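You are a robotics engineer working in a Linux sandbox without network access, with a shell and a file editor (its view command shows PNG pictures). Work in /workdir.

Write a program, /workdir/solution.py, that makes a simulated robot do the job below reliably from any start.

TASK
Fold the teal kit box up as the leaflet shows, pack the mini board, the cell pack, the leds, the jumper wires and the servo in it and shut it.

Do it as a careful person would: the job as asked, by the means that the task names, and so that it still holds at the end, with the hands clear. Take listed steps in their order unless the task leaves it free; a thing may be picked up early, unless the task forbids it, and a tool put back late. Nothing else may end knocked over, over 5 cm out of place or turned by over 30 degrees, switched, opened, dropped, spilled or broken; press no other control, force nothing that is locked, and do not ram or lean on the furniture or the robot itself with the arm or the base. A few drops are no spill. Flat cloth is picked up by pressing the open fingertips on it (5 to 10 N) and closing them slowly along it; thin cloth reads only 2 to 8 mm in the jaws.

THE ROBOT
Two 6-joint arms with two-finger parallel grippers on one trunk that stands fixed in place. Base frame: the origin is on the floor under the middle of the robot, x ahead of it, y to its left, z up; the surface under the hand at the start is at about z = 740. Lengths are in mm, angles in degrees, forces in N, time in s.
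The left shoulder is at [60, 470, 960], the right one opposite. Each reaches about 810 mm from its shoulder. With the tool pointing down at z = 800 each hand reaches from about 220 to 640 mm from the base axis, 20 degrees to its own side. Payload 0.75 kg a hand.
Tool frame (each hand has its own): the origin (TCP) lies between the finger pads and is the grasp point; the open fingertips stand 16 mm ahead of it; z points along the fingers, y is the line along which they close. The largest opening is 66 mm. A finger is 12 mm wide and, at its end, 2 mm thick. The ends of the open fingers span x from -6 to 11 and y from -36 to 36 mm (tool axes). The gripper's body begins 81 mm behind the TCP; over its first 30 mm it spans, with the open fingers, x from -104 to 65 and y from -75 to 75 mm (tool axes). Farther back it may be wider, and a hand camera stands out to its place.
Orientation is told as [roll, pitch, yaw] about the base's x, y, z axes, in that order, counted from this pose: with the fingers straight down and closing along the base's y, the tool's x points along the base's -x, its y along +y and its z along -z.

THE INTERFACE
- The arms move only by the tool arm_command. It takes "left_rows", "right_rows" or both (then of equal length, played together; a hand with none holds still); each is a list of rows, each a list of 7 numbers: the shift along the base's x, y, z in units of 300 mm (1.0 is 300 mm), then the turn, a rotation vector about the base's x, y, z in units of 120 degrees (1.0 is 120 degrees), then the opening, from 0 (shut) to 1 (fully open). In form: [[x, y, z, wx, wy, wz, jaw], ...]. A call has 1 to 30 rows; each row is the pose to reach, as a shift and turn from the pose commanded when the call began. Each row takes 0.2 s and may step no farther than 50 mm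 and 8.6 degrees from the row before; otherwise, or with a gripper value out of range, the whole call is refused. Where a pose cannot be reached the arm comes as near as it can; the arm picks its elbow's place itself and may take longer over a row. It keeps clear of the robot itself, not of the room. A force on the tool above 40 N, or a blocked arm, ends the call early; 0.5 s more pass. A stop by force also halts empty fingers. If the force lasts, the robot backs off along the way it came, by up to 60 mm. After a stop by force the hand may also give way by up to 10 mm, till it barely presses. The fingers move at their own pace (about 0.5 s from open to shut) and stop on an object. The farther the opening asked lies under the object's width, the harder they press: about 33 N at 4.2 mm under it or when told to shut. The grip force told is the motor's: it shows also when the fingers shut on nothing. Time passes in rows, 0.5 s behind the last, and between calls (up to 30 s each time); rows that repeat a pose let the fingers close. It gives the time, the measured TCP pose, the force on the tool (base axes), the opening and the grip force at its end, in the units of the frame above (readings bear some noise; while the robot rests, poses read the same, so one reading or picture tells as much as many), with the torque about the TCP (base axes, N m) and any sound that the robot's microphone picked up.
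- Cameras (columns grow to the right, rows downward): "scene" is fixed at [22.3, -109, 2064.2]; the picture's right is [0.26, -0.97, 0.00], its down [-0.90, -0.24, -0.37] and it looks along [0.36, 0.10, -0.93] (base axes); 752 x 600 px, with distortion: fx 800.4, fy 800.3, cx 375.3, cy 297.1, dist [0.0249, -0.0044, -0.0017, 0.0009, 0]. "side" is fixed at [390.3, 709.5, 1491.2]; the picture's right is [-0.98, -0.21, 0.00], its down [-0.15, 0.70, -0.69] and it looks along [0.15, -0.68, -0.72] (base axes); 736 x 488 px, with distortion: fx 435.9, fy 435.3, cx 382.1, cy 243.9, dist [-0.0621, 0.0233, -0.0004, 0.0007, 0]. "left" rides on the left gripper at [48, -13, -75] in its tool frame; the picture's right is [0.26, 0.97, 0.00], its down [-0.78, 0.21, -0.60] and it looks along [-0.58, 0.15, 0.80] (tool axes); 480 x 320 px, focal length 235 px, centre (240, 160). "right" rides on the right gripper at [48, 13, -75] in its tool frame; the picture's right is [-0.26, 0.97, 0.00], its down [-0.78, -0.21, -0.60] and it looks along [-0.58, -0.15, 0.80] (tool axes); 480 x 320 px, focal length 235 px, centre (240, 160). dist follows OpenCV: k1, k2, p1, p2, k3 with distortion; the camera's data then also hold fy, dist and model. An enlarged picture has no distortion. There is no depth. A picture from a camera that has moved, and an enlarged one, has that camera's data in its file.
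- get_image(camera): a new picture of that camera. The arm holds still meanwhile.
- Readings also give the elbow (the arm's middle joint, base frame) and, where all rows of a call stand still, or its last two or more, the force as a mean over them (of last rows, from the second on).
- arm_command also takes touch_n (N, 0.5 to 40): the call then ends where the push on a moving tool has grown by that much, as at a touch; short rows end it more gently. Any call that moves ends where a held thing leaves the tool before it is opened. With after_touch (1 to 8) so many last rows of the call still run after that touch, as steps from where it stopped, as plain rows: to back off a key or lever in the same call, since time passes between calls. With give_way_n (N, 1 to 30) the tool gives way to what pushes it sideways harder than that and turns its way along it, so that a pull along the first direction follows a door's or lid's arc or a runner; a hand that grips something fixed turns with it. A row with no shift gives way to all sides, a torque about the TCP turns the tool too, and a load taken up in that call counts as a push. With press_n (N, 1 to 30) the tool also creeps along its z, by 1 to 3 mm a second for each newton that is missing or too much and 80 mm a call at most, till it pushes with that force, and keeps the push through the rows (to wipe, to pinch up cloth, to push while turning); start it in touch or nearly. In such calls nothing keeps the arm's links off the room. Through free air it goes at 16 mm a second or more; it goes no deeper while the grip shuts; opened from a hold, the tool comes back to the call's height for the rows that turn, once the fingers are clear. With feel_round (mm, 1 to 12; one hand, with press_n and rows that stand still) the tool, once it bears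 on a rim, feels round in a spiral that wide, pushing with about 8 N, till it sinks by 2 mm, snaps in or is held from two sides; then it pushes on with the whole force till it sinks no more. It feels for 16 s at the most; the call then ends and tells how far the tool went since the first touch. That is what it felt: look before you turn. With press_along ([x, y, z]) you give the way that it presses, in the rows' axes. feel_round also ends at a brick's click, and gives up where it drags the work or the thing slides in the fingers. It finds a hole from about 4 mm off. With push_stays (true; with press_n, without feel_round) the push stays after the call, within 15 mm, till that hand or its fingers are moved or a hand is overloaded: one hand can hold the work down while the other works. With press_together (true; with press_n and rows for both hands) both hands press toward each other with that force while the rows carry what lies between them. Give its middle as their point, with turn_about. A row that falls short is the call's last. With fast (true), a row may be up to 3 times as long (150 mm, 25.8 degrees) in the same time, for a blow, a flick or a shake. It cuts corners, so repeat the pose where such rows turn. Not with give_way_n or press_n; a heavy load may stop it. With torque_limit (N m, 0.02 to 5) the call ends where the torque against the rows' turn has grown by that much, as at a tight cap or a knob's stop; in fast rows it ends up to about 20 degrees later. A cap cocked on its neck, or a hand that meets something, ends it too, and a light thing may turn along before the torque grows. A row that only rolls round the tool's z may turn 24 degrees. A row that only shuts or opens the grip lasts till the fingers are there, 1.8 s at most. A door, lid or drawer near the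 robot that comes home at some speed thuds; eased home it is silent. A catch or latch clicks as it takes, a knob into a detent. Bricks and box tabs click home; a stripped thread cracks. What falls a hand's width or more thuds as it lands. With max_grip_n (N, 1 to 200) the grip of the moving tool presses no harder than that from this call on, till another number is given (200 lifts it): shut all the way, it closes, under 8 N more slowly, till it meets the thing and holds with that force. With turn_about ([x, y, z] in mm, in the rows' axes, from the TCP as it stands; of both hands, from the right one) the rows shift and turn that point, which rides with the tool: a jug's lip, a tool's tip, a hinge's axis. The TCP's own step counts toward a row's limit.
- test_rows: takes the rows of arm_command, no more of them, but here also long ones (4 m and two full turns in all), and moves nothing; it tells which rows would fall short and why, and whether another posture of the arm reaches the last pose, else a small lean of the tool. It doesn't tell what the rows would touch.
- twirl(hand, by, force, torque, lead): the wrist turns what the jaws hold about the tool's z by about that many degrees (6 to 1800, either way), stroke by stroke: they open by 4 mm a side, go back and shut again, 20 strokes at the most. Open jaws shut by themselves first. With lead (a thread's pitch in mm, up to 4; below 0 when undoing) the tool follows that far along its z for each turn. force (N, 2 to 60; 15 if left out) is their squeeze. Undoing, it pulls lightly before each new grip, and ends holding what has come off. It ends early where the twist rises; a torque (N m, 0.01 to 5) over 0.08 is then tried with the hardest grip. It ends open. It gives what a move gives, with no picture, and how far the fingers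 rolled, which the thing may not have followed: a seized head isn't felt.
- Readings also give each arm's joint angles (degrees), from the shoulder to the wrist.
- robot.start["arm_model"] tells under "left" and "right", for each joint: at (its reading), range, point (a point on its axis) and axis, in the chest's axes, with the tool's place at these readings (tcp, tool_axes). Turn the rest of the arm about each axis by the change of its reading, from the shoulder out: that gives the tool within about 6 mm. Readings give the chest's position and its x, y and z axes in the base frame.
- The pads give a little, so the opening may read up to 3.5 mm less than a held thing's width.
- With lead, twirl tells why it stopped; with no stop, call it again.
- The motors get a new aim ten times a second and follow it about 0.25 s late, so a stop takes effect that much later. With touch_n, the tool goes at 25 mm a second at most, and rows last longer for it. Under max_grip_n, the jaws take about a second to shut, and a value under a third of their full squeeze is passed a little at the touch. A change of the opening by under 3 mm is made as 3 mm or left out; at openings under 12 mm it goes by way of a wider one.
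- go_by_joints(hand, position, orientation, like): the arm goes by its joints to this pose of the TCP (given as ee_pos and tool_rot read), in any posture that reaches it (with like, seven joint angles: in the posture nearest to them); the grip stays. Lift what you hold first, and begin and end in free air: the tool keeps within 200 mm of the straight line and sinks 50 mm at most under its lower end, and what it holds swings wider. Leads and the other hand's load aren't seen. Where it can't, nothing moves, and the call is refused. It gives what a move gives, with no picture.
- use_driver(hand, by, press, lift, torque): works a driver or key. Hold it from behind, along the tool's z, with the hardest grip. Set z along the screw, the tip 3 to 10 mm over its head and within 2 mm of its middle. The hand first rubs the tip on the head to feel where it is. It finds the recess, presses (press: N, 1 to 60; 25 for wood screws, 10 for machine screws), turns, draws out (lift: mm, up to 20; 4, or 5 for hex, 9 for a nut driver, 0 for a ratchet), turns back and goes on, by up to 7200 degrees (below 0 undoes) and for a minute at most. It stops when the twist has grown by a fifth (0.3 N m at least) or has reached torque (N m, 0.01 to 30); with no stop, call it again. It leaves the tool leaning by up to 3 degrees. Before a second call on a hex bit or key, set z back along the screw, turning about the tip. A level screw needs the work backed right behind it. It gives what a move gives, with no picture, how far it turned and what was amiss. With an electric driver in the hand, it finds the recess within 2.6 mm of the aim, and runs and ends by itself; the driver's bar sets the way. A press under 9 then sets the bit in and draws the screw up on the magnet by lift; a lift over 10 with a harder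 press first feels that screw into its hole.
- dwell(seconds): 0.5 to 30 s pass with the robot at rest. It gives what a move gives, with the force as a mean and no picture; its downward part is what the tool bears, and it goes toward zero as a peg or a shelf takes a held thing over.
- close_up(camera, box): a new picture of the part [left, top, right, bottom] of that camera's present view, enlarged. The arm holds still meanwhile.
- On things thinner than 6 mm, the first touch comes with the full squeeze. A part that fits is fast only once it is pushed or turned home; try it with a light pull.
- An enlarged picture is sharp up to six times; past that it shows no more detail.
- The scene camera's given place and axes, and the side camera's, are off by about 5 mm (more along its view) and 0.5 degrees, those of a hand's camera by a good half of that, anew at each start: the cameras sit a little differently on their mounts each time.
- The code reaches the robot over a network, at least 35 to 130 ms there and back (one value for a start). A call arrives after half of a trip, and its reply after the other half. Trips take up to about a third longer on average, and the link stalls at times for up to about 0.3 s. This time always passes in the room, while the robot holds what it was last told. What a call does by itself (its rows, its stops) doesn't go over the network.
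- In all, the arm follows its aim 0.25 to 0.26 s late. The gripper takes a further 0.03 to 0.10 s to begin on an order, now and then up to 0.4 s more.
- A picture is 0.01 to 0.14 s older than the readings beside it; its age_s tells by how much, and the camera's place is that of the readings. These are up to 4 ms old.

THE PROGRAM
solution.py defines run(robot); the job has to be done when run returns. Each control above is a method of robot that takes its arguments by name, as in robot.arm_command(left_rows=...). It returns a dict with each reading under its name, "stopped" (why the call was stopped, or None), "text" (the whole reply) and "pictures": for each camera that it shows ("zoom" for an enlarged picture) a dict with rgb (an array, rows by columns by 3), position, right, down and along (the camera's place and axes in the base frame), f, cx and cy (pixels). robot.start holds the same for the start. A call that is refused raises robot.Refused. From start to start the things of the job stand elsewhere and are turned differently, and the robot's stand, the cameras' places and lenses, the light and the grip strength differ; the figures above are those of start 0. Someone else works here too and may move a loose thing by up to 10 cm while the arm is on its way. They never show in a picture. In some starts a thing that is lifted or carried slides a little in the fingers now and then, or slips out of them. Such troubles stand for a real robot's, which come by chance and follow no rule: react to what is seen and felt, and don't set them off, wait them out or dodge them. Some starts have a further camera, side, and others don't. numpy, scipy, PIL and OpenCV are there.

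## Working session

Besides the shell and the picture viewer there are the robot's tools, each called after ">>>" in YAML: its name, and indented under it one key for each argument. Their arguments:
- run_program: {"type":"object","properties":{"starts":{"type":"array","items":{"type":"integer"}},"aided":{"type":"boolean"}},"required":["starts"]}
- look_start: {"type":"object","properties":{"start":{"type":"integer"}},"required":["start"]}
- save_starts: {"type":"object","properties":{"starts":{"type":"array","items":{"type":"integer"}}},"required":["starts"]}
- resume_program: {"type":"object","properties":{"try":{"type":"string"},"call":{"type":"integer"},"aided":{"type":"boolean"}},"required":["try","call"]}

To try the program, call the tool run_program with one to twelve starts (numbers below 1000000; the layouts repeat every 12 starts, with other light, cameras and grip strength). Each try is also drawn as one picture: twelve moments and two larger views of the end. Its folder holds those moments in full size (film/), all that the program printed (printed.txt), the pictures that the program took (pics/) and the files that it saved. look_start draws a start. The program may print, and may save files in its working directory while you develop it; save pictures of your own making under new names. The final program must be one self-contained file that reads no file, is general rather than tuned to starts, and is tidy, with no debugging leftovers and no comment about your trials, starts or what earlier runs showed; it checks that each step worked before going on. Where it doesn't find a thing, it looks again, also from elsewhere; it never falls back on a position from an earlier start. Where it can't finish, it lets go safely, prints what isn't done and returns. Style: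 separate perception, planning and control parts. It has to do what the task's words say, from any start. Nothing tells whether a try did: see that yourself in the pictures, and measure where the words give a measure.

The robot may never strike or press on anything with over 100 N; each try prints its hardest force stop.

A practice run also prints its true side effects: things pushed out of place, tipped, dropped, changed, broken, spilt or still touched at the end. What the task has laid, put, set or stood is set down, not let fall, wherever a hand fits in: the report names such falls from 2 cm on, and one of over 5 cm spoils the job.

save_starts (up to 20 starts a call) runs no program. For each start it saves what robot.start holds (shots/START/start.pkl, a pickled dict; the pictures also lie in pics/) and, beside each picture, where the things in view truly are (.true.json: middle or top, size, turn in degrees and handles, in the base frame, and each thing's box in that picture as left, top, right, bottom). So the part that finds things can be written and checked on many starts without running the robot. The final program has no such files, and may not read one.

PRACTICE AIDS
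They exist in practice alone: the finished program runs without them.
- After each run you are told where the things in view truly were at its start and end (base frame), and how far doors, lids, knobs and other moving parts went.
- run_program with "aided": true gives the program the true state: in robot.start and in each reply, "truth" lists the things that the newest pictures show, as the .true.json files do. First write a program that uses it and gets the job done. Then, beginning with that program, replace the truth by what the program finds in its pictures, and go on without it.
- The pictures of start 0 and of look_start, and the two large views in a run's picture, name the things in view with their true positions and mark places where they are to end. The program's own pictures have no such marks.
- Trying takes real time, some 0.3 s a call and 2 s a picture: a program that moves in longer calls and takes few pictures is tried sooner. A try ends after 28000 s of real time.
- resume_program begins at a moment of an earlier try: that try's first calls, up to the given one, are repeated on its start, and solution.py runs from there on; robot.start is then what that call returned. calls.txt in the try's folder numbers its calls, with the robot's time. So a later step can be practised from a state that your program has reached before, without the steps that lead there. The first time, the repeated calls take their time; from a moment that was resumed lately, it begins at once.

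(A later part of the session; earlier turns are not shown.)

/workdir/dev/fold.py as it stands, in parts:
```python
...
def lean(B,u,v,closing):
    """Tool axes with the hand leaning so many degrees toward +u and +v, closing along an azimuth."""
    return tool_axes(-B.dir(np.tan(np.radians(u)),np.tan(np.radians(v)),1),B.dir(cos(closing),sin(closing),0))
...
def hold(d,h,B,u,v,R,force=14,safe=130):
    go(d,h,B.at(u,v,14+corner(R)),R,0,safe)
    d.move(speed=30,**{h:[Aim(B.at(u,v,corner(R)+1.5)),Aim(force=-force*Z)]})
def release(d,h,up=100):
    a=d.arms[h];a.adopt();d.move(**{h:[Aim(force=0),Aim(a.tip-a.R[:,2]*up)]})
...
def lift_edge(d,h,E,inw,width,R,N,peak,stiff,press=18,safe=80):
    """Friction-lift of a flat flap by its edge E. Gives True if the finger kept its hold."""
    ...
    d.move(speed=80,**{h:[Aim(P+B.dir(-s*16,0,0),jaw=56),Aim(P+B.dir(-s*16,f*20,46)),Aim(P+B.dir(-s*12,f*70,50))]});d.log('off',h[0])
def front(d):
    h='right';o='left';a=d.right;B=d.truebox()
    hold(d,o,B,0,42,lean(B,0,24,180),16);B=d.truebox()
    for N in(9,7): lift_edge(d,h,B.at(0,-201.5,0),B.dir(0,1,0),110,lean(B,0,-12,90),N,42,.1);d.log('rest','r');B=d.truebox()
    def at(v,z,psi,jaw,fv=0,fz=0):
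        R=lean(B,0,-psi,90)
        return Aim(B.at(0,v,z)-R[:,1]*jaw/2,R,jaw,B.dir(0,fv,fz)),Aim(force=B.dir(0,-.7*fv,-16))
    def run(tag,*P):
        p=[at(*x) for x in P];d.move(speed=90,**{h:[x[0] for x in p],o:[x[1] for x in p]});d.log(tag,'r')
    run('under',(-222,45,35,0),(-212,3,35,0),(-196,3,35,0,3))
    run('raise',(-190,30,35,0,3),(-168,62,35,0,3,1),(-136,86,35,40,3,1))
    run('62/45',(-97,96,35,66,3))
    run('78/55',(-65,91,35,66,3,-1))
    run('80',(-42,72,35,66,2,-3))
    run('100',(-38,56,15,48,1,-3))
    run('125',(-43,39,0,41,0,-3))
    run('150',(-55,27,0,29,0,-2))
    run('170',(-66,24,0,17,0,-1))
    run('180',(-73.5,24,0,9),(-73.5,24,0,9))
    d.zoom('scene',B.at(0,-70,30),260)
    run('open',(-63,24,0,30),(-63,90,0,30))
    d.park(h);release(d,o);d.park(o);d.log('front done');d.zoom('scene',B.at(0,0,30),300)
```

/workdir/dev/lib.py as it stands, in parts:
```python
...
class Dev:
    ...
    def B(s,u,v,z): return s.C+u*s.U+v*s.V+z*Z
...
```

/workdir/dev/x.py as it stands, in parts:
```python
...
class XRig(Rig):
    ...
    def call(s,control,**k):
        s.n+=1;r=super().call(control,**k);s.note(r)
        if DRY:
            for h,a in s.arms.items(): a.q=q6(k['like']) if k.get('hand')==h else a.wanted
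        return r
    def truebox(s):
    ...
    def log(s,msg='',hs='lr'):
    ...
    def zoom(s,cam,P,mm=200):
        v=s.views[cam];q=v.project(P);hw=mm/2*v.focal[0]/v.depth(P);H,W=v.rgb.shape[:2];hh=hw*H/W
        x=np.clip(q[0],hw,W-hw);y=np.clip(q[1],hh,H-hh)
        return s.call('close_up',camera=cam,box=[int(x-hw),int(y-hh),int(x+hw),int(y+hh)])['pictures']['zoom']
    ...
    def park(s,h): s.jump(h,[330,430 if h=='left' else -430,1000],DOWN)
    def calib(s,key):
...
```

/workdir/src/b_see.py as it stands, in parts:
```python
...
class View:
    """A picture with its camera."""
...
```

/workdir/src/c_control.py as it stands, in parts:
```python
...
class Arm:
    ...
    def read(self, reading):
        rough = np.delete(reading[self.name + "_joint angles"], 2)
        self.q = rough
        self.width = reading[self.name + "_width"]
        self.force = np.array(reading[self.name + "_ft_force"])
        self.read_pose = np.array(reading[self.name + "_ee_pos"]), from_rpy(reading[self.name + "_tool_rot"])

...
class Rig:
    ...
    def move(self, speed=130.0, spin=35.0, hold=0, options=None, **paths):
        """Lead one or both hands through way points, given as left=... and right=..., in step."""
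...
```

```bash
cd /workdir && cat src/b_see.py dev/col.py dev/last.sh dev/mont.py dev/dry.py; tail -30 runs/032_start6/log.txt; ls runs/032_start6 runs/032_start6/pics
```

```text
# ======================================================================== the kit box

CARD = 3.0
HALF_OUTLINE = [(0, -201.5), (32, -201.5), (34, -204.5), (65, -204.5), (67, -201.5), (85.7, -201.5),
                (88.7, -139.6), (92.5, -139.6), (94, -137.5), (137, -137.5), (147.3, -119), (147.3, -78.4),
                (149.5, -78.4), (149.5, 78.4), (147.3, 78.4), (147.3, 119), (137, 137.5), (94, 137.5),
                (91.3, 139.6), (87.3, 139.6), (87.3, 146), (96, 148.5), (106, 154), (116, 165), (136.8, 201),
                (136.8, 266), (87.3, 286), (87.3, 292.5), (82, 292.5), (70.3, 342), (0, 342)]
OUTLINE = np.array(HALF_OUTLINE + [(-u, v) for u, v in HALF_OUTLINE[-2:0:-1]], float)


def along_outline(polygon, step=6.0):
    """Points along an anticlockwise polygon, clear of its corners, with their outward normals."""
    points, normals = [], []
    for a, b in zip(polygon, np.roll(polygon, -1, 0)):
        length = np.linalg.norm(b - a)
        if length >= 9:
            for s in np.linspace(3, length - 3, max(1, int(length / step))):
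                points.append(a + (b - a) * s / length)
                normals.append(np.array([b[1] - a[1], a[0] - b[0]]) / length)
    return np.array(points), np.array(normals)


# ======================================================================== perception

class View:
    """A picture with its camera."""

    def __init__(self, picture):
        self.rgb = picture["rgb"]
        self.place = np.array(picture["position"], float)
        self.axes = Rotation.from_matrix(np.array([picture[k] for k in ("right", "down", "along")]).T).as_matrix()
        self.focal = np.array([picture["f"], picture.get("fy", picture["f"])], float)
        self.centre = np.array([picture["cx"], picture["cy"]], float)
        self.dist = np.array(picture.get("dist", [0] * 5), float)
        smooth = cv2.GaussianBlur(self.rgb.astype(np.float32), (0, 0), 0.7)
        self.teal_level = smooth @ np.float32([-2, 1, 1])
        self.teal = self.teal_level / (smooth.sum(-1) + 30)

    def depth(self, points):
        return (np.asarray(points, float) - self.place) @ self.axes[:, 2]

    def project(self, points):
        d = (np.asarray(points, float) - self.place) @ self.axes
        z = np.maximum(d[..., 2], 1e-3)
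        x, y, k = d[..., 0] / z, d[..., 1] / z, self.dist
        r = np.minimum(x * x + y * y, 2.5)
        g = 1 + r * (k[0] + r * (k[1] + r * k[4]))
        return np.stack([x * g + 2 * k[2] * x * y + k[3] * (r + 2 * x * x),
                         y * g + k[2] * (r + 2 * y * y) + 2 * k[3] * x * y], -1) * self.focal + self.centre

    def on_level(self, pixels, z):
        """Where the pixels' rays meet a level plane."""
        K = np.array([[self.focal[0], 0, self.centre[0]], [0, self.focal[1], self.centre[1]], [0, 0, 1]])
        flat = cv2.undistortPoints(np.asarray(pixels, float).reshape(-1, 1, 2), K, self.dist)[:, 0]
        rays = np.c_[flat, np.ones(len(flat))] @ self.axes.T
        return self.place + rays * ((z - self.place[2]) / rays[:, 2:])


def sample(image, pixels):
    pixels = np.clip(pixels, -9999, 9999).astype(np.float32)
    return cv2.remap(image, pixels[..., 0], pixels[..., 1], cv2.INTER_LINEAR,
                     borderMode=cv2.BORDER_CONSTANT, borderValue=(np.nan,) * 4)


def find_rim(view, points, outward, reach):
    """Search up to reach pixels to either side of each point for a step from teal to bare table.

    Gives the indices of the points found, their pixels and the search directions.
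    """
    at = view.project(points)
    tangent = view.project(points + np.cross(Z, outward)) - at
    normal = np.c_[tangent[:, 1], -tangent[:, 0]] / (np.linalg.norm(tangent, axis=1)[:, None] + 1e-9)
    normal *= np.sign(((view.project(points + outward) - at) * normal).sum(1))[:, None]
    steps = np.arange(-reach - 4, reach + 4.1, 0.5)
    line = at[:, None] + normal[:, None] * steps[None, :, None]
    teal, level = sample(view.teal, line), sample(view.teal_level, line)
    score = np.nan_to_num(np.where((teal[:, :-16] > 0.2) & (teal[:, 16:] < -0.12), level[:, 6:-10] - level[:, 10:-6], 0))
    best = score.argmax(1)
    i = np.flatnonzero((score.max(1) > 15) & (best > 0) & (best < score.shape[1] - 1) & (view.depth(points) > 20))
    a, b, c = (score[i, best[i] + k] for k in (-1, 0, 1))
    offset = steps[8:-8][best[i]] + 0.25 * (a - c) / (a - 2 * b + c - 1e-6)
    return i, at[i] + normal[i] * offset[:, None], normal[i]


def robust_fit(residuals, x, spread, scale, centre=0.0, rounds=3):
    """Gauss-Newton with outliers weighed down and a prior of the given spread about centre."""
    prior = 1 / np.asarray(spread, float) ** 2
    for _ in range(rounds):
        r = residuals(x)
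        J = np.array([(residuals(x + 1e-3 * e) - r) / 1e-3 for e in np.eye(len(x))]).T
        w = 1 / (1 + (r / scale) ** 2) / max(1.0, scale) ** 2
        H = J.T @ (J * w[:, None]) + np.diag(prior)
        x = x - np.linalg.solve(H, J.T @ (w * r) + prior * (x - centre))
    return x, residuals(x), np.sqrt(np.diag(np.linalg.inv(H)))


def blank_rim(box):
    points, normals = along_outline(OUTLINE)
    return box.at(np.c_[points, np.full(len(points), CARD)]), box.dir(np.c_[normals, np.zeros(len(points))])


def calibrate_arm(model, shots, box):
    """Fit the arm's errors to hand pictures (view, joints, mount) of the flat blank; gives the inliers."""
    points, outward = blank_rim(box)

    def place(errors):
        for view, q, mount in shots:
            view.place, view.axes = model.camera(q, mount, errors)

    def residuals(errors):
        place(errors)
        return np.concatenate([((view.project(points[i]) - pixel) * normal).sum(1)
                               for (view, _, _), (i, pixel, normal) in zip(shots, found)])

    for reach in (45, 35, 24, 14, 8, 5, 4):
        place(model.errors)
        found = [find_rim(view, points, outward, reach) for view, _, _ in shots]
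        model.errors, misses, _ = robust_fit(residuals, model.errors, model.SPREAD / 2, max(0.7, reach / 6), rounds=2)
    place(model.errors)
    return int((np.abs(misses) < 1.5).sum()), np.median(np.abs(misses))

"""offline clearance checks"""
import numpy as np
from scipy.spatial import cKDTree
def _box(x0,x1,y0,y1,d0,d1,step=9):
    g=[np.linspace(a,b,max(2,int(abs(b-a)/step)+1)) for a,b in((x0,x1),(y0,y1),(-d0,-d1))]
    P=np.stack(np.meshgrid(*g,indexing='ij'),-1);m=np.ones(P.shape[:3],bool);m[1:-1,1:-1,1:-1]=False
    return P[m]
BODY=np.vstack([_box(-20,20,-73,73,90,120),_box(-28,28,-35,35,120,216),_box(40,58,-22,22,82,100),_box(-112,-60,-25,25,110,160),_box(-60,-20,-25,25,110,130)])
def fingers(jaw,d0=0):
    P=[]
    for d in np.arange(d0,91,5.):
        k=min(d/62,1);xs=np.linspace(-5-17*k,5+22*k,5) if d<=72 else np.linspace(-16,16,4)
        for s in(1,-1):
            for y in(5.5*min(d/70,1),2+min(22*d/55,23)): P+=[(x,s*(jaw/2+y),-d) for x in xs]
    return np.array(P)
def hand(tip,R,jaw,d0=0): return tip+np.vstack([fingers(jaw,d0),BODY])@R.T
def forearm(el,wr):
    a=(wr-el)/np.linalg.norm(wr-el);b=np.cross(a,[0,0,1.]);b/=np.linalg.norm(b);c=np.cross(a,b)
    return np.array([el+(wr-el)*s+(28 if s>.5 else 40)*(b*np.cos(t)+c*np.sin(t)) for s in np.linspace(0,1.07,22) for t in np.arange(8)*np.pi/4])
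def gap(A,B):
    d=cKDTree(A).query(B)[0];return d.min(),B[d.argmin()]
def platform(P): return np.hypot(np.maximum(P[:,0]-170,0),np.maximum(P[:,2]-830,0)).min()
R=$(ls -d /workdir/runs/* | tail -1); echo $R; sed 's/  */ /g;s/\[ /[/g;s/ \]/]/g' $R/log.txt
import sys,glob
from PIL import Image,ImageDraw
# mont.py cols width files...
c=int(sys.argv[1]);w=int(sys.argv[2]);fs=sys.argv[3:]
ims=[Image.open(f).convert('RGB') for f in fs]
ims=[i.resize((w,int(i.height*w/i.width)),Image.LANCZOS) for i in ims]
h=max(i.height for i in ims);W=Image.new('RGB',(c*w,h*((len(ims)+c-1)//c)))
for k,i in enumerate(ims):
    i=i.point(lambda x:255*(x/255)**0.65)
    ImageDraw.Draw(i).text((3,3),fs[k].split('/')[-1],fill=(255,255,0));W.paste(i,(k%c*w,k//c*h))
W.save('/tmp/a.png')
"""kinematic dry run: python3 dev/dry.py [start]"""
import sys,os,pickle,json,glob,runpy; sys.path.insert(0,'/workdir/dev')
from lib import *
class Fake:
    class Refused(Exception): pass
    def __init__(s,n):
        s.start=pickle.load(open(f'/workdir/shots/{n}/start.pkl','rb'));T={}
        for f in glob.glob(f'/workdir/shots/{n}/pics/*.true.json'):
            for t in json.load(open(f))['things']: T[t['name']]=t
        s.start['truth']=list(T.values()); s.r=dict(s.start); s.n=0
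        s.q={h:q6(s.start[h+'_joint angles']) for h in('left','right')}; s.c={h:fk(h,s.q[h])[:2] for h in s.q}
    def set(s,h,p,R,near):
        s.c[h]=(p,R);q=ik(h,p,R,near)[0];s.q[h]=q;l=levers(h,q);q=q+np.array([0,l@[1.0,.3,.5],l@[0,.3,.9],0,0,0]);p,R,_,_=fk(h,q)
        p=p.copy();p[2]+=max(0,743-(p+16*R[:,2])[2])
        s.r.update({h+'_ee_pos':list(p),h+'_tool_rot':list(to_rpy(R)),h+'_joint angles':list(np.insert(q,2,0))})
    def arm_command(s,**k):
        for h in('left','right'):
            p0,Ra=s.c[h];prev=np.zeros(7)
            for r in k.get(h+'_rows',[]):
                r=np.array(r);a=np.degrees((Rot.from_rotvec(r[3:6]*120,degrees=True)*Rot.from_rotvec(prev[3:6]*120,degrees=True).inv()).magnitude())
                if not k.get('fast'): assert np.linalg.norm(r[:3]-prev[:3])*300<=50 and a<=8.6,(h,'step',np.linalg.norm(r[:3]-prev[:3])*300,a)
                prev=r;s.set(h,p0+r[:3]*300,Rot.from_rotvec(r[3:6]*120,degrees=True).as_matrix()@Ra,s.q[h]);s.r[h+'_width']=66*r[6]
        return dict(s.r)
    def go_by_joints(s,hand,position,orientation,like=None):
        s.set(hand,np.array(position,float),rpy(orientation),q6(like) if like else None);return dict(s.r)
    def dwell(s,**k): return dict(s.r)
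    def get_image(s,camera): return dict(s.r)
    def close_up(s,camera,box): return dict(s.r,pictures={'zoom':s.start['pictures'][camera]})
os.makedirs('/tmp/dry',exist_ok=True);os.chdir('/tmp/dry')
if os.path.exists('log.txt'): os.remove('log.txt')
runpy.run_path('/workdir/solution.py')['run'](Fake(int(sys.argv[1]) if len(sys.argv)>1 else 1));print('dry ok')
dragged 1 [386.    8.3 740. ] 1.4057492610463351
82 ear lean 20 |L -103.3,125.8,11.6 e -1,1,-0 F 0,1,2 | box -0,0,1 y-0 t0 LBE=-5.0 LFE=-5.1 LS=72 RFE=-12 RS=80 
83 105 |L -39.2,67.8,13.8 e -3,-6,2 F -4,5,2 | box -0,0,1 y-0 t0 LBE=110 LFE=-5.1 LS=70 RFE=-12 RS=80 
87 pinch |L -90.7,47.3,26.1 e 3,3,-2 F 5,-4,0 | box -0,0,1 y-0 t0 LBE=167 LFE=-5.1 LS=82 RFE=-12 RS=80 
88 off |L -84.7,114.7,75.8 e 1,0,-2 F 3,-4,-2 | box -0,0,1 y-0 t0 LBE=87 LFE=-5.1 LS=70 RFE=-12 RS=80 
89 ear lean 20 |L 101.2,127.5,10.3 e -1,3,-2 F -2,0,1 | box -0,0,1 y-0 t0 LFE=-5.0 LS=70 RBE=-12 RFE=-12 RS=80 
90 105 |L 34.4,69.5,15.2 e -2,-5,3 F -6,5,2 | box -0,0,1 y-0 t0 LBE=87 LFE=-5.0 LS=70 RBE=105 RFE=-12 RS=72 
94 pinch |L 94.8,47.9,27.4 e 2,4,-1 F -8,6,1 | box 1,0,1 y-0 t0 LFE=-5.0 LS=70 RBE=169 RFE=-12 RS=82 
95 off |L 85.5,115.4,75.2 e 0,1,-3 F 7,-5,-2 | box 1,0,1 y-0 t0 LFE=-5.0 LS=70 RBE=88 RFE=-12 RS=77 
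98 ears done |L -46.3,420.4,255.2 e -1,1,-0 F 4,-0,1 |R -64.9,-435.4,255.3 e 0,0,0 F 5,1,1 | box 1,0,2 y-0 t0  
101 ear lean 20 |R -102.8,-124.9,12.5 e -1,-1,0 F 2,0,2 | box -0,0,1 y-0 t0 LBE=87 LFE=-5.0 LS=70 RBE=87 RS=77 
102 105 |R -42.6,-69.3,11.4 e -6,5,-1 F -3,-6,2 | box -0,0,1 y-0 t0 LBE=87 LFE=108 LS=70 RBE=87 RS=77 
106 pinch |R -91.9,-47.3,25.1 e 1,-3,-3 F 4,4,-3 | box -0,0,1 y-0 t0 LBE=87 LFE=168 LS=81 RBE=87 RS=77 
107 off |R -85.2,-113.6,76.8 e 0,1,-1 F 4,4,-1 | box -0,0,1 y-0 t0 LBE=87 LFE=87 LS=69 RBE=87 RS=77 
108 ear lean 20 |R 98.1,-127.7,8.9 e -4,-3,-3 F -2,0,2 | box -0,0,1 y-0 t0 LBE=87 LS=69 RBE=87 RFE=-12 RS=77 
109 105 |R 32.8,-70.3,13.4 e -4,4,1 F -6,-7,2 | box -0,0,1 y-0 t0 LBE=87 LFE=87 RBE=87 RFE=104 RS=74 
113 pinch |R 93.7,-47.6,25.8 e 0,-3,-2 F -9,-7,2 | box 1,0,1 y-0 t0 LBE=87 LFE=87 LS=69 RBE=87 RFE=167 RS=82 
114 off |R 84.1,-115.7,75.3 e -1,-1,-3 F 9,5,-2 | box 1,0,1 y-0 t0 LBE=87 LS=69 RBE=87 RFE=86 RS=78 
117 ears done |L -46.5,421.4,255.2 e 0,0,0 F 4,-2,0 |R -67.0,-435.0,255.3 e -1,-1,0 F 5,0,1 | box -0,0,1 y-0 t0  
124 lift -3.3 [  -2.3 -201.2   -2.7] e14 |R -15.7,-126.5,74.0 e -13,14,-4 F -0,-2,-3 | box 0,-0,1 y-0 t0 IW=-1.6 LBE=87 LFE=87 LS=69 RBE=87 RS=78 WT=2.5 
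125 rest |R -1.2,-174.9,56.2 e -1,-1,-4 F 6,4,-2 | box 0,-0,1 y-0 t0 IW=-1.6 LBE=87 LS=69 RBE=87 RFE=86 RS=78 WT=2.5 
131 lift -2.4 [  -1.8 -201.3   -2. ] e-0 |R -2.8,-141.2,74.1 e -1,-0,-5 F 0,-6,-2 | box 0,-0,1 y-0 t0 FW=22 IW=13 LBE=87 LFE=87 RBE=87 RFE=86 RS=78 WT=20 
132 rest |R -0.9,-175.6,57.0 e -1,-1,-4 F 4,3,-2 | box 0,-0,1 y-0 t0 FW=4.3 LBE=87 LS=69 RBE=87 RFE=86 RS=78 WT=4.3 
133 under |R -0.9,-199.7,0.5 e -1,-4,-2 F -7,-9,4 | box 0,0,1 y-0 t0 FW=3.3 LBE=87 LS=69 RBE=87 RFE=86 RS=78 WT=4.4 
134 raise |R -0.2,-151.0,76.4 e -0,1,2 F -3,-5,-2 | box 0,0,1 y-0 t0 FW=37 IW=16 LBE=87 LS=69 RBE=87 RFE=86 RS=78 WT=33 
135 62/45 |R -0.6,-120.7,76.7 e -1,3,-0 F -4,-5,2 | box 0,0,1 y-0 t0 FW=68 IW=12 LBE=87 LFE=87 RBE=87 RFE=86 RS=78 WT=27 
136 78/55 |R -0.3,-91.0,71.8 e -0,1,-0 F -5,-5,2 | box 0,0,1 y-0 t0 FW=88 IW=12 LBE=87 LFE=93 RBE=87 RFE=89 RS=78 WT=26 
137 80 |R -0.8,-67.9,54.6 e -1,1,2 F -4,-6,7 | box 0,0,1 y-0 t0 FW=97 IW=17 LBE=87 LFE=119 LS=73 RBE=87 RFE=133 WT=44 
138 100 |R 1.2,-62.2,62.1 e 1,-1,12 F -13,-16,21 | box 0,0,1 y-0 t0 FW=98 IW=24 LBE=87 LFE=125 LS=75 RBE=87 RFE=135 WT=46 
ERR Trouble('stopped in row 3 (right hand): the force on the tool passed its limit at 40 N (the readings are from after the stop); the commanded pose is now the measured one') _send:162 < _send:59 < move:135 < run:131 < front:138 < run:18 < run:94
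runs/032_start6:
calls.txt
film
film.png
log.txt
pics
printed.txt
solution.py

runs/032_start6/pics:
000_left.json
000_left.png
000_right.json
000_right.png
000_scene.json
000_scene.png
000_side.json
000_side.png
```

View /workdir/start0/pics/000_scene.png

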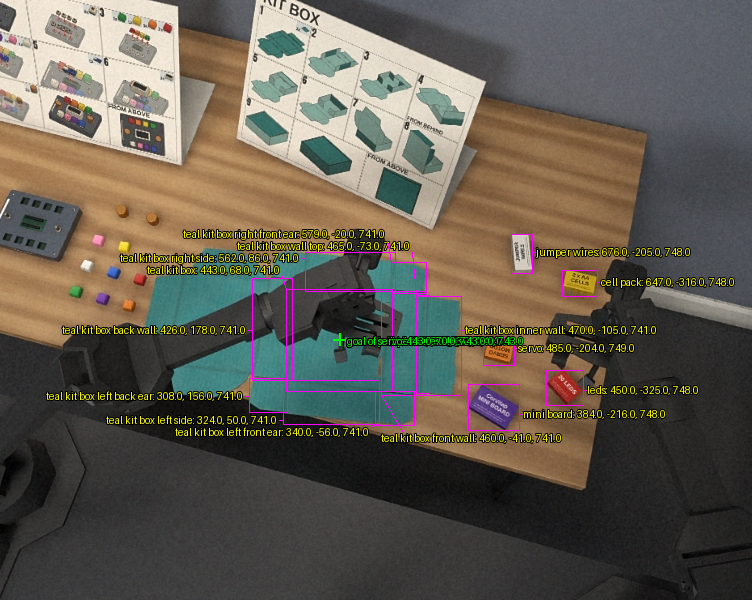

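```bash
cd /workdir
python3 - <<'E'
import re
s=open('dev/fold.py').read()
s=s[:s.index('def front(d):')]+'''def chain(fw,wt,iw,r):
    p=np.array([-81.5,1.5]);a=180
    for t,l in((fw,58.1),(wt,6.9),(iw,r)): a-=t;p=p+l*np.array([cos(a),sin(a)])
    return p+2.5*np.array([-sin(a),cos(a)])
def front(d):
    h='right';o='left';a=d.right;B=d.truebox()
    hold(d,o,B,0,42,lean(B,0,24,180),16);B=d.truebox()
    for N in(8,7,9,8):
        ok=lift_edge(d,h,B.at(0,-201.5,0),B.dir(0,1,0),100,lean(B,0,-12,90),N,44,.1);d.log('rest','r');B=d.truebox()
        if ok: break
    def at(v,z,psi,jaw,fv=0,fz=0):
        R=lean(B,0,-psi,90)
        return Aim(B.at(0,v,z)-R[:,1]*jaw/2,R,jaw,B.dir(0,fv,fz)),Aim(force=B.dir(0,-.7*fv,-16))
    def run(tag,*P):
        p=[at(*x) for x in P];d.move(speed=90,**{h:[x[0] for x in p],o:[x[1] for x in p]});d.log(tag,'r')
    run('under',(-222,45,35,0),(-212,3,35,0),(-196,3,35,0,3))
    run('raise',(-190,30,35,0,3),(-168,62,35,0,3,1),(-136,86,35,40,3,1))
    run('a',(-112,87,35,66,3,-1))
    run('b',(-92,83,35,66,3,-3))
    run('c',(-74,74,35,66,3,-4))
    run('d',(-58,63,30,66,2,-6))
    run('e',(-42,56,25,66,2,-6))
    run('f',(-36,46,15,60,0,-6))
    run('g',(-42,34,5,48,-1,-5))
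    run('h',(-55,25,0,33,-2,-3))
    run('170',(-66,22,0,19,0,-1))
    run('180',(-73.5,22,0,9),(-73.5,22,0,9))
    d.zoom('scene',B.at(0,-70,30),260)
    run('open',(-63,24,0,30),(-63,90,0,30))
    d.park(h);release(d,o);d.park(o);d.log('front done');d.zoom('scene',B.at(0,0,30),300)
'''
open('dev/fold.py','w').write(s)
E
cp solution.py dev/full2.py
cat > solution.py <<'E'
import sys; sys.path.insert(0,'/workdir/dev')
from fold import *
@experiment
def run(d):
    d.calib(6); front(d)
E
```

```text
(no output)
```

>>> resume_program:
  try: "runs/032_start6"
  call: 117
  aided: true

```text
start 6: the program ran to its end; ended at 272 s after 29 calls; force stops 0; side effects: kit box is still touched; kit box front is still touched; kit box inner is still touched; picture: runs/033_start6/film.png
truly, at the start (base frame, mm): teal kit box middle [460.0, 51.0, 741.0], turned -7.0 degrees; mini board middle [296.0, -380.0, 748.0], turned -113.0 degrees; teal kit box inside top [460.0, 53.0, 743.0], turned -7.0 degrees; cell pack middle [621.0, -249.0, 748.0], turned -58.0 degrees; leds middle [452.0, -369.0, 748.0], turned 60.0 degrees; jumper wires middle [614.0, -359.0, 748.0], turned -109.0 degrees; servo middle [320.0, -274.0, 749.0], turned 125.0 degrees; teal kit box left side middle [340.0, 65.0, 741.0], turned to 0.0 degrees (shut 90.0, open 0.0); teal kit box left front ear middle [328.0, -42.0, 741.0], turned to -0.0 degrees (shut 90.0, open 0.0); teal kit box left back ear middle [353.0, 172.0, 741.0], turned to 0.0 degrees (shut 90.0, open 0.0); teal kit box front wall middle [447.0, -59.0, 741.0], turned to -0.0 degrees (shut 90.0, open 0.0); teal kit box wall top middle [443.0, -91.0, 741.0], turned to -0.0 degrees (shut 90.0, open 0.0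); teal kit box inner wall middle [440.0, -123.0, 741.0], turned to -0.0 degrees (shut 90.0, open 0.0); teal kit box back wall middle [473.0, 161.0, 741.0], turned to -0.0 degrees (shut 90.0, open 0.0); teal kit box left lid wing middle [377.0, 282.0, 741.0], turned to 0.0 degrees (shut 90.0, open 0.0); teal kit box right side middle [580.0, 37.0, 741.0], turned to -0.0 degrees (shut 90.0, open 0.0)
truly, at the end (base frame, mm): teal kit box middle [387.0, 8.0, 741.0], turned 1.0 degrees; mini board middle [296.0, -380.0, 748.0], turned -113.0 degrees; teal kit box inside top [387.0, 10.0, 743.0], turned 1.0 degrees; cell pack middle [621.0, -249.0, 748.0], turned -58.0 degrees; leds middle [452.0, -369.0, 748.0], turned 60.0 degrees; jumper wires middle [614.0, -359.0, 748.0], turned -109.0 degrees; servo middle [320.0, -274.0, 749.0], turned 125.0 degrees; teal kit box wall top middle [389.0, -68.0, 796.0], turned to 142.6 degrees (shut 90.0, open 0.0); teal kit box front wall middle [389.0, -72.0, 771.0], turned to 93.8 degrees (shut 90.0, open 0.0); teal kit box inner wall middle [389.0, -51.0, 769.0], turned to 1.4 degrees (shut 90.0, open 0.0); teal kit box back wall middle [385.0, 119.0, 742.0], turned to 0.2 degrees (shut 90.0, open 0.0); teal kit box left back ear middle [304.0, 86.0, 782.0], turned to 86.8 degrees (shut 90.0, open 0.0); teal kit box right back ear middle [466.0, 89.0, 781.0], turned to 87.4 degrees (shut 90.0, open 0.0); teal kit box left front ear middle [287.0, -44.0, 769.0], turned to 167.8 degrees (shut 90.0, open 0.0); teal kit box right front ear middle [489.0, -39.0, 770.0], turned to 168.2 degrees (shut 90.0, open 0.0); teal kit box left side middle [281.0, 6.0, 766.0], turned to 58.3 degrees (shut 90.0, open 0.0)
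truly, parts that move: teal kit box left side turns from 90 (shut) to 0 (open) degrees: 0 at the start, 0 to 142.1 on the way, 58.3 at the end; teal kit box left front ear turns from 90 (shut) to 0 (open) degrees: -0 at the start, -12.2 to 172 on the way, 167.8 at the end; teal kit box left back ear turns from 90 (shut) to 0 (open) degrees: 0 at the start, -12.2 to 166.8 on the way, 86.8 at the end; teal kit box front wall turns from 90 (shut) to 0 (open) degrees: -0 at the start, -0 to 111 on the way, 93.8 at the end; teal kit box wall top turns from 90 (shut) to 0 (open) degrees: -0 at the start, -0.2 to 142.6 on the way, 142.6 at the end; teal kit box inner wall turns from 90 (shut) to 0 (open) degrees: -0 at the start, -0.4 to 14.4 on the way, 1.4 at the end; teal kit box back wall turns from 90 (shut) to 0 (open) degrees: -0 at the start, -0.1 to 0.2 on the way, 0.2 at the end; teal kit box left lid wing turns from 90 (shut) to 0 (open) degrees: 0 at the start, 0 to 0.3 on the way, 0.2 at the end
```

```bash
cd /workdir && sh dev/last.sh | sed 's/LBE=87 //;s/RBE=87 //'
```

```text
/workdir/runs/033_start6
9 lift -2.8 [-1.9 -201.6 -2.6] e13 |R -14.5,-128.5,71.1 e -13,13,-3 F -1,-0,-3 | box -0,0,1 y-0 t0 FW=0.9 LFE=87 LS=69 RS=78 
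10 rest |R 0.5,-173.7,57.2 e 0,0,-1 F 4,4,-2 | box -0,0,1 y-0 t0 FW=0.9 LS=69 RFE=86 RS=78 
16 lift -2.7 [-4.1 -201.1 -2.6] e-1 |R -4.6,-142.1,71.3 e -0,-1,-3 F 1,-5,-2 | box -0,0,1 y-0 t0 FW=18 IW=14 LFE=87 LS=69 RS=78 WT=23 
17 rest |R -0.9,-174.5,56.1 e -1,-0,-2 F 4,5,-2 | box -0,0,1 y-0 t0 FW=2.8 IW=-0.4 LS=69 RFE=86 RS=78 WT=5.5 
18 under |R -0.5,-200.2,0.2 e -0,-4,-3 F -7,-8,3 | box -0,0,1 y-0 t0 FW=1.9 IW=-0.4 LS=69 RFE=86 RS=78 WT=5.7 
19 raise |R 0.3,-152.7,74.9 e 0,-0,0 F -2,-3,-2 | box -0,0,1 y-0 t0 FW=34 IW=14 LS=69 RFE=86 RS=78 WT=37 
20 a |R -1.0,-139.8,66.8 e -1,-1,-1 F -6,-6,3 | box -0,0,1 y-0 t0 FW=50 IW=12 LFE=87 RFE=86 RS=78 WT=40 
21 b |R -3.3,-120.4,59.5 e -3,-1,-5 F -4,-6,2 | box -0,0,1 y-0 t0 FW=72 IW=8.0 LFE=87 RFE=86 RS=78 WT=30 
22 c |R -1.9,-100.9,52.6 e -2,0,-2 F -4,-5,6 | box -0,0,1 y-0 t0 FW=90 IW=6.9 LFE=98 RFE=94 RS=78 WT=28 
23 d |R -0.6,-86.4,46.7 e -1,0,0 F -6,-6,10 | box -0,0,1 y-0 t0 FW=102 IW=8.8 LFE=133 LS=68 RFE=148 WT=45 
24 e |R 1.2,-75.6,42.2 e 1,-4,0 F -6,-10,12 | box -0,0,1 y-0 t0 FW=108 IW=8.9 LFE=156 LS=66 RFE=156 WT=66 
25 f |R 1.6,-67.7,36.4 e 2,-3,-2 F -3,-4,7 | box -0,0,1 y-0 t0 FW=110 IW=10 LFE=162 LS=62 RFE=163 WT=89 
26 g |R 1.3,-64.0,33.1 e 1,2,1 F -3,-2,9 | box -0,0,1 y-0 t0 FW=111 IW=10 LFE=172 LS=60 RFE=172 WT=105 
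27 h |R 1.3,-61.7,34.7 e 1,10,10 F -2,1,13 | box -0,0,1 y-0 t0 FW=106 IW=9 LFE=172 LS=59 RFE=172 WT=114 
28 170 |R 0.9,-65.7,35.0 e 1,10,13 F 4,7,9 w20.5 | box -0,0,1 y-0 t0 FW=99 IW=7.1 LFE=170 LS=59 RFE=170 WT=131 
29 180 |R 1.2,-70.5,36.3 e 1,7,14 F 1,3,11 w16.9 | box -0,0,1 y-0 t0 FW=94 IW=1.4 LFE=168 LS=58 RFE=168 WT=143 
ERR KeyError('scene') zoom:63 < front:150 < run:5 < run:94
```

```bash
cd /workdir
python3 - <<'E'
s=open('dev/fold.py').read()
s=s[:s.index('def front(d):')]+'''def front(d):
    h='right';o='left';a=d.right;B=d.truebox()
    hold(d,o,B,0,-104,lean(B,0,30,180),16);B=d.truebox()
    for N in(9,10.5,8,9):
        ok=lift_edge(d,h,B.at(0,-201.5,0),B.dir(0,1,0),60,lean(B,0,-12,90),N,50,.2);d.log('rest','r');B=d.truebox()
        if ok: break
    def at(v,z,psi,jaw,fv=0,fz=0):
        R=lean(B,0,-psi,90)
        return Aim(B.at(0,v,z)+R[:,1]*jaw/2,R,jaw,B.dir(0,fv,fz)),Aim(force=B.dir(0,-.7*fv,-16))
    def run(tag,*P):
        p=[at(*x) for x in P];d.move(speed=90,**{h:[x[0] for x in p],o:[x[1] for x in p]});d.log(tag,'r')
    run('under',(-222,40,35,0),(-212,3,35,0),(-196,3,35,0,3))
    run('crease',*[(-142-47*cos(t)-2*sin(t),4+47*sin(t)-2*cos(t),35,0,3*sin(t),3*cos(t)) for t in range(15,131,15)])
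    run('back',(-150,70,35,0),(-195,85,45,0))
    release(d,o,70);hold(d,o,B,0,42,lean(B,0,24,180),16,70);B=d.truebox()
    run('low',(-205,50,55,66),(-185,14,55,66),(-153,14,55,66))
    run('nudge',(-146,32,55,66,2,1),(-136,48,55,66,2,1))
    run('under',(-160,25,55,66),(-158,4,55,66),(-130,4,55,66,2))
    arc=lambda t,r:(-81.5-r*cos(t)-2.5*sin(t),1.5+r*sin(t)-2.5*cos(t))
    run('45',*[arc(t,42)+(55,66,3*sin(t),2*cos(t)) for t in(15,30,45)])
    run('70',arc(70,40)+(55,66,4,1))
    run('86',arc(86,38)+(55,66,5))
    run('r42',arc(87,38)+(42,62,4,-1))
    run('r27',arc(88,37)+(27,57,3,-3))
    run('r8',arc(88,33)+(8,48,2,-4))
    run('r0',arc(89,25)+(0,33,1,-3))
    run('170',arc(90,22)+(0,19,0,-1))
    run('180',(-83,22,0,9),(-83,22,0,9))
    run('open',(-90,24,0,30),(-90,90,0,30))
    d.park(h);release(d,o);d.park(o);d.log('front done');d.zoom('scene',B.at(0,0,30),300)
'''
open('dev/fold.py','w').write(s)
s=open('dev/x.py').read()
s=s.replace("        v=s.views[cam];","        if cam not in s.views: s.views[cam]=View(s.call('get_image',camera=cam)['pictures'][cam])\n        v=s.views[cam];")
open('dev/x.py','w').write(s)
E
python3 dev/dry.py 6; grep "=\|ERR" /tmp/dry/log.txt
```

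```text
dry ok
lift -1.0 [  -0.  -201.5   -1. ] e-0 llim=7 hands=2 [ -22.7 -111.8  105.2]
rest llim=7 hands=1 [ -22.7 -109.7  112.6]
under llim=7 
crease llim=7 hands=17 [   2.5 -118.6   46.9]
back llim=7 hands=26 [ -10.4 -138.4   96.9]
low llim=7 
ERR Trouble('the right hand cannot reach [452. -16. 766.]') rows:82 < move:131 < run:137 < front:152 < run:5 < run:95
```

>>> resume_program:
  try: "runs/032_start6"
  call: 117
  aided: true

```text
start 6: the program ran to its end; ended at 276 s after 28 calls; force stops 0; side effects: kit box is still touched; kit box front is still touched; kit box inner is still touched; picture: runs/034_start6/film.png
truly, at the start (base frame, mm): teal kit box middle [460.0, 51.0, 741.0], turned -7.0 degrees; mini board middle [296.0, -380.0, 748.0], turned -113.0 degrees; teal kit box inside top [460.0, 53.0, 743.0], turned -7.0 degrees; cell pack middle [621.0, -249.0, 748.0], turned -58.0 degrees; leds middle [452.0, -369.0, 748.0], turned 60.0 degrees; jumper wires middle [614.0, -359.0, 748.0], turned -109.0 degrees; servo middle [320.0, -274.0, 749.0], turned 125.0 degrees; teal kit box left side middle [340.0, 65.0, 741.0], turned to 0.0 degrees (shut 90.0, open 0.0); teal kit box left front ear middle [328.0, -42.0, 741.0], turned to -0.0 degrees (shut 90.0, open 0.0); teal kit box left back ear middle [353.0, 172.0, 741.0], turned to 0.0 degrees (shut 90.0, open 0.0); teal kit box front wall middle [447.0, -59.0, 741.0], turned to -0.0 degrees (shut 90.0, open 0.0); teal kit box wall top middle [443.0, -91.0, 741.0], turned to -0.0 degrees (shut 90.0, open 0.0); teal kit box inner wall middle [440.0, -123.0, 741.0], turned to -0.0 degrees (shut 90.0, open 0.0); teal kit box back wall middle [473.0, 161.0, 741.0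], turned to -0.0 degrees (shut 90.0, open 0.0); teal kit box left lid wing middle [377.0, 282.0, 741.0], turned to 0.0 degrees (shut 90.0, open 0.0); teal kit box right side middle [580.0, 37.0, 741.0], turned to -0.0 degrees (shut 90.0, open 0.0)
truly, at the end (base frame, mm): teal kit box middle [389.0, 8.0, 742.0], turned 2.0 degrees; mini board middle [296.0, -380.0, 748.0], turned -113.0 degrees; teal kit box inside top [389.0, 10.0, 743.0], turned 2.0 degrees; cell pack middle [621.0, -249.0, 748.0], turned -58.0 degrees; leds middle [452.0, -369.0, 748.0], turned 60.0 degrees; jumper wires middle [614.0, -359.0, 748.0], turned -109.0 degrees; servo middle [320.0, -274.0, 749.0], turned 125.0 degrees; teal kit box wall top middle [393.0, -82.0, 802.0], turned to 32.8 degrees (shut 90.0, open 0.0); teal kit box front wall middle [393.0, -78.0, 770.0], turned to 80.4 degrees (shut 90.0, open 0.0); teal kit box inner wall middle [392.0, -69.0, 831.0], turned to -0.1 degrees (shut 90.0, open 0.0); teal kit box back wall middle [385.0, 119.0, 742.0], turned to 0.2 degrees (shut 90.0, open 0.0); teal kit box left front ear middle [320.0, -74.0, 778.0], turned to 86.9 degrees (shut 90.0, open 0.0); teal kit box left back ear middle [313.0, 85.0, 778.0], turned to 86.7 degrees (shut 90.0, open 0.0); teal kit box right back ear middle [454.0, 90.0, 776.0], turned to 87.4 degrees (shut 90.0, open 0.0); teal kit box left side middle [289.0, 4.0, 769.0], turned to 71.4 degrees (shut 90.0, open 0.0); teal kit box right side middle [486.0, 12.0, 770.0], turned to 79.0 degrees (shut 90.0, open 0.0)
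truly, parts that move: teal kit box left side turns from 90 (shut) to 0 (open) degrees: 0 at the start, 0 to 71.4 on the way, 71.4 at the end; teal kit box left front ear turns from 90 (shut) to 0 (open) degrees: -0 at the start, -0 to 107 on the way, 86.9 at the end; teal kit box left back ear turns from 90 (shut) to 0 (open) degrees: 0 at the start, 0 to 86.8 on the way, 86.7 at the end; teal kit box front wall turns from 90 (shut) to 0 (open) degrees: -0 at the start, -0 to 80.4 on the way, 80.4 at the end; teal kit box wall top turns from 90 (shut) to 0 (open) degrees: -0 at the start, -0.1 to 101.2 on the way, 32.8 at the end; teal kit box inner wall turns from 90 (shut) to 0 (open) degrees: -0 at the start, -1.6 to 15 on the way, -0.1 at the end; teal kit box back wall turns from 90 (shut) to 0 (open) degrees: -0 at the start, -0.1 to 0.3 on the way, 0.2 at the end; teal kit box left lid wing turns from 90 (shut) to 0 (open) degrees: 0 at the start, 0 to 0 on the way, 0 at the end
```

```bash
cd /workdir && sh dev/last.sh | sed 's/LBE=87 //;s/RBE=87 //;s/box -*0,-*0,1 y-*0 t0//'
```

```text
/workdir/runs/034_start6
9 lift -2.6 [-3.3 -201.4 -2.5] e-7 |R -2.3,-154.2,46.5 e 1,-7,-4 F -2,-13,-1 | box 0,0,2 y-0 t0 IW=15 LFE=87 LS=69 RFE=86 RS=78 WT=29 
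10 rest |R 0.5,-176.1,36.5 e 0,-2,-2 F 2,2,3 | box 0,0,2 y-0 t0 IW=-1.3 LFE=87 LS=69 RFE=86 RS=78 WT=8.0 
11 under |R -0.6,-201.0,0.3 e -1,-5,-3 F -8,-10,4 | box 0,0,2 y-0 t0 IW=-1.6 LFE=87 LS=69 RFE=86 RS=78 WT=6.7 
12 crease |R 0.0,-122.0,43.3 e 0,-2,-2 F -5,-6,3 | box 0,0,2 y0 t0 IW=13 LFE=87 LS=69 RFE=86 RS=78 WT=101 
13 back |R 1.8,-194.5,83.9 e 2,0,-1 F 5,3,-3 | box 0,0,2 y0 t0 IW=2.8 LFE=87 LS=69 RFE=86 RS=78 WT=49 
18 low |R -0.2,-132.8,39.2 e -0,1,-2 F -4,-2,3 |  IW=2.8 LFE=87 LS=69 RFE=86 WT=49 
19 nudge |R 2.0,-118.2,75.0 e 2,-1,-0 F -0,-4,-4 | box -0,-1,1 y0 t0 FW=8.7 IW=6.7 LFE=87 LS=69 RFE=86 WT=80 
20 under |R 2.3,-119.1,29.0 e 2,-8,-2 F -8,-9,3 | box -0,-1,1 y0 t0 FW=4.3 IW=3.4 LFE=87 LS=69 RFE=86 WT=50 
21 45 |R 4.9,-99.4,53.6 e 5,-5,-3 F 0,-5,-5 | box 1,0,1 y0 t0 FW=37 IW=3.1 LFE=87 LS=69 RFE=86 WT=48 
22 70 |R 5.2,-83.4,64.6 e 5,-5,-1 F -1,-6,-4 | box 1,0,1 y0 t0 FW=62 IW=2.9 LFE=87 LS=69 RFE=86 WT=47 
23 86 |R 5.0,-78.4,66.5 e 5,-11,0 F -13,-21,12 | box 1,0,1 y0 t0 FW=67 IW=2.9 LFE=87 LS=69 RFE=86 WT=41 
24 r42 |R 6.4,-67.8,64.1 e 6,-5,4 F -4,-11,3 w65.7 | box 1,0,1 y0 t0 FW=76 IW=3.2 LFE=87 LS=69 RFE=86 WT=45 
25 r27 |R 6.7,-71.0,51.6 e 7,-11,0 F -9,-16,13 w60.4 | box 1,0,1 y0 t0 FW=67 IW=7.2 LFE=87 LS=69 RFE=86 WT=69 
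26 r8 |R 6.3,-62.0,44.8 e 6,-1,7 F -3,-8,15 w59.3 | box 1,0,1 y0 t0 FW=78 IW=12 LFE=107 LS=71 RFE=95 WT=70 
27 r0 |R 5.9,-68.4,35.7 e 6,-1,9 F -3,-6,16 w53.0 | box 1,0,1 y0 t0 FW=74 IW=11 LFE=102 LS=71 RFE=91 WT=74 
ERR Trouble('stopped in row 1 (right hand): the held thing left the tool; the commanded pose is now the measured one') _send:162 < _send:59 < move:135 < run:137 < front:153 < run:5 < run:95
```

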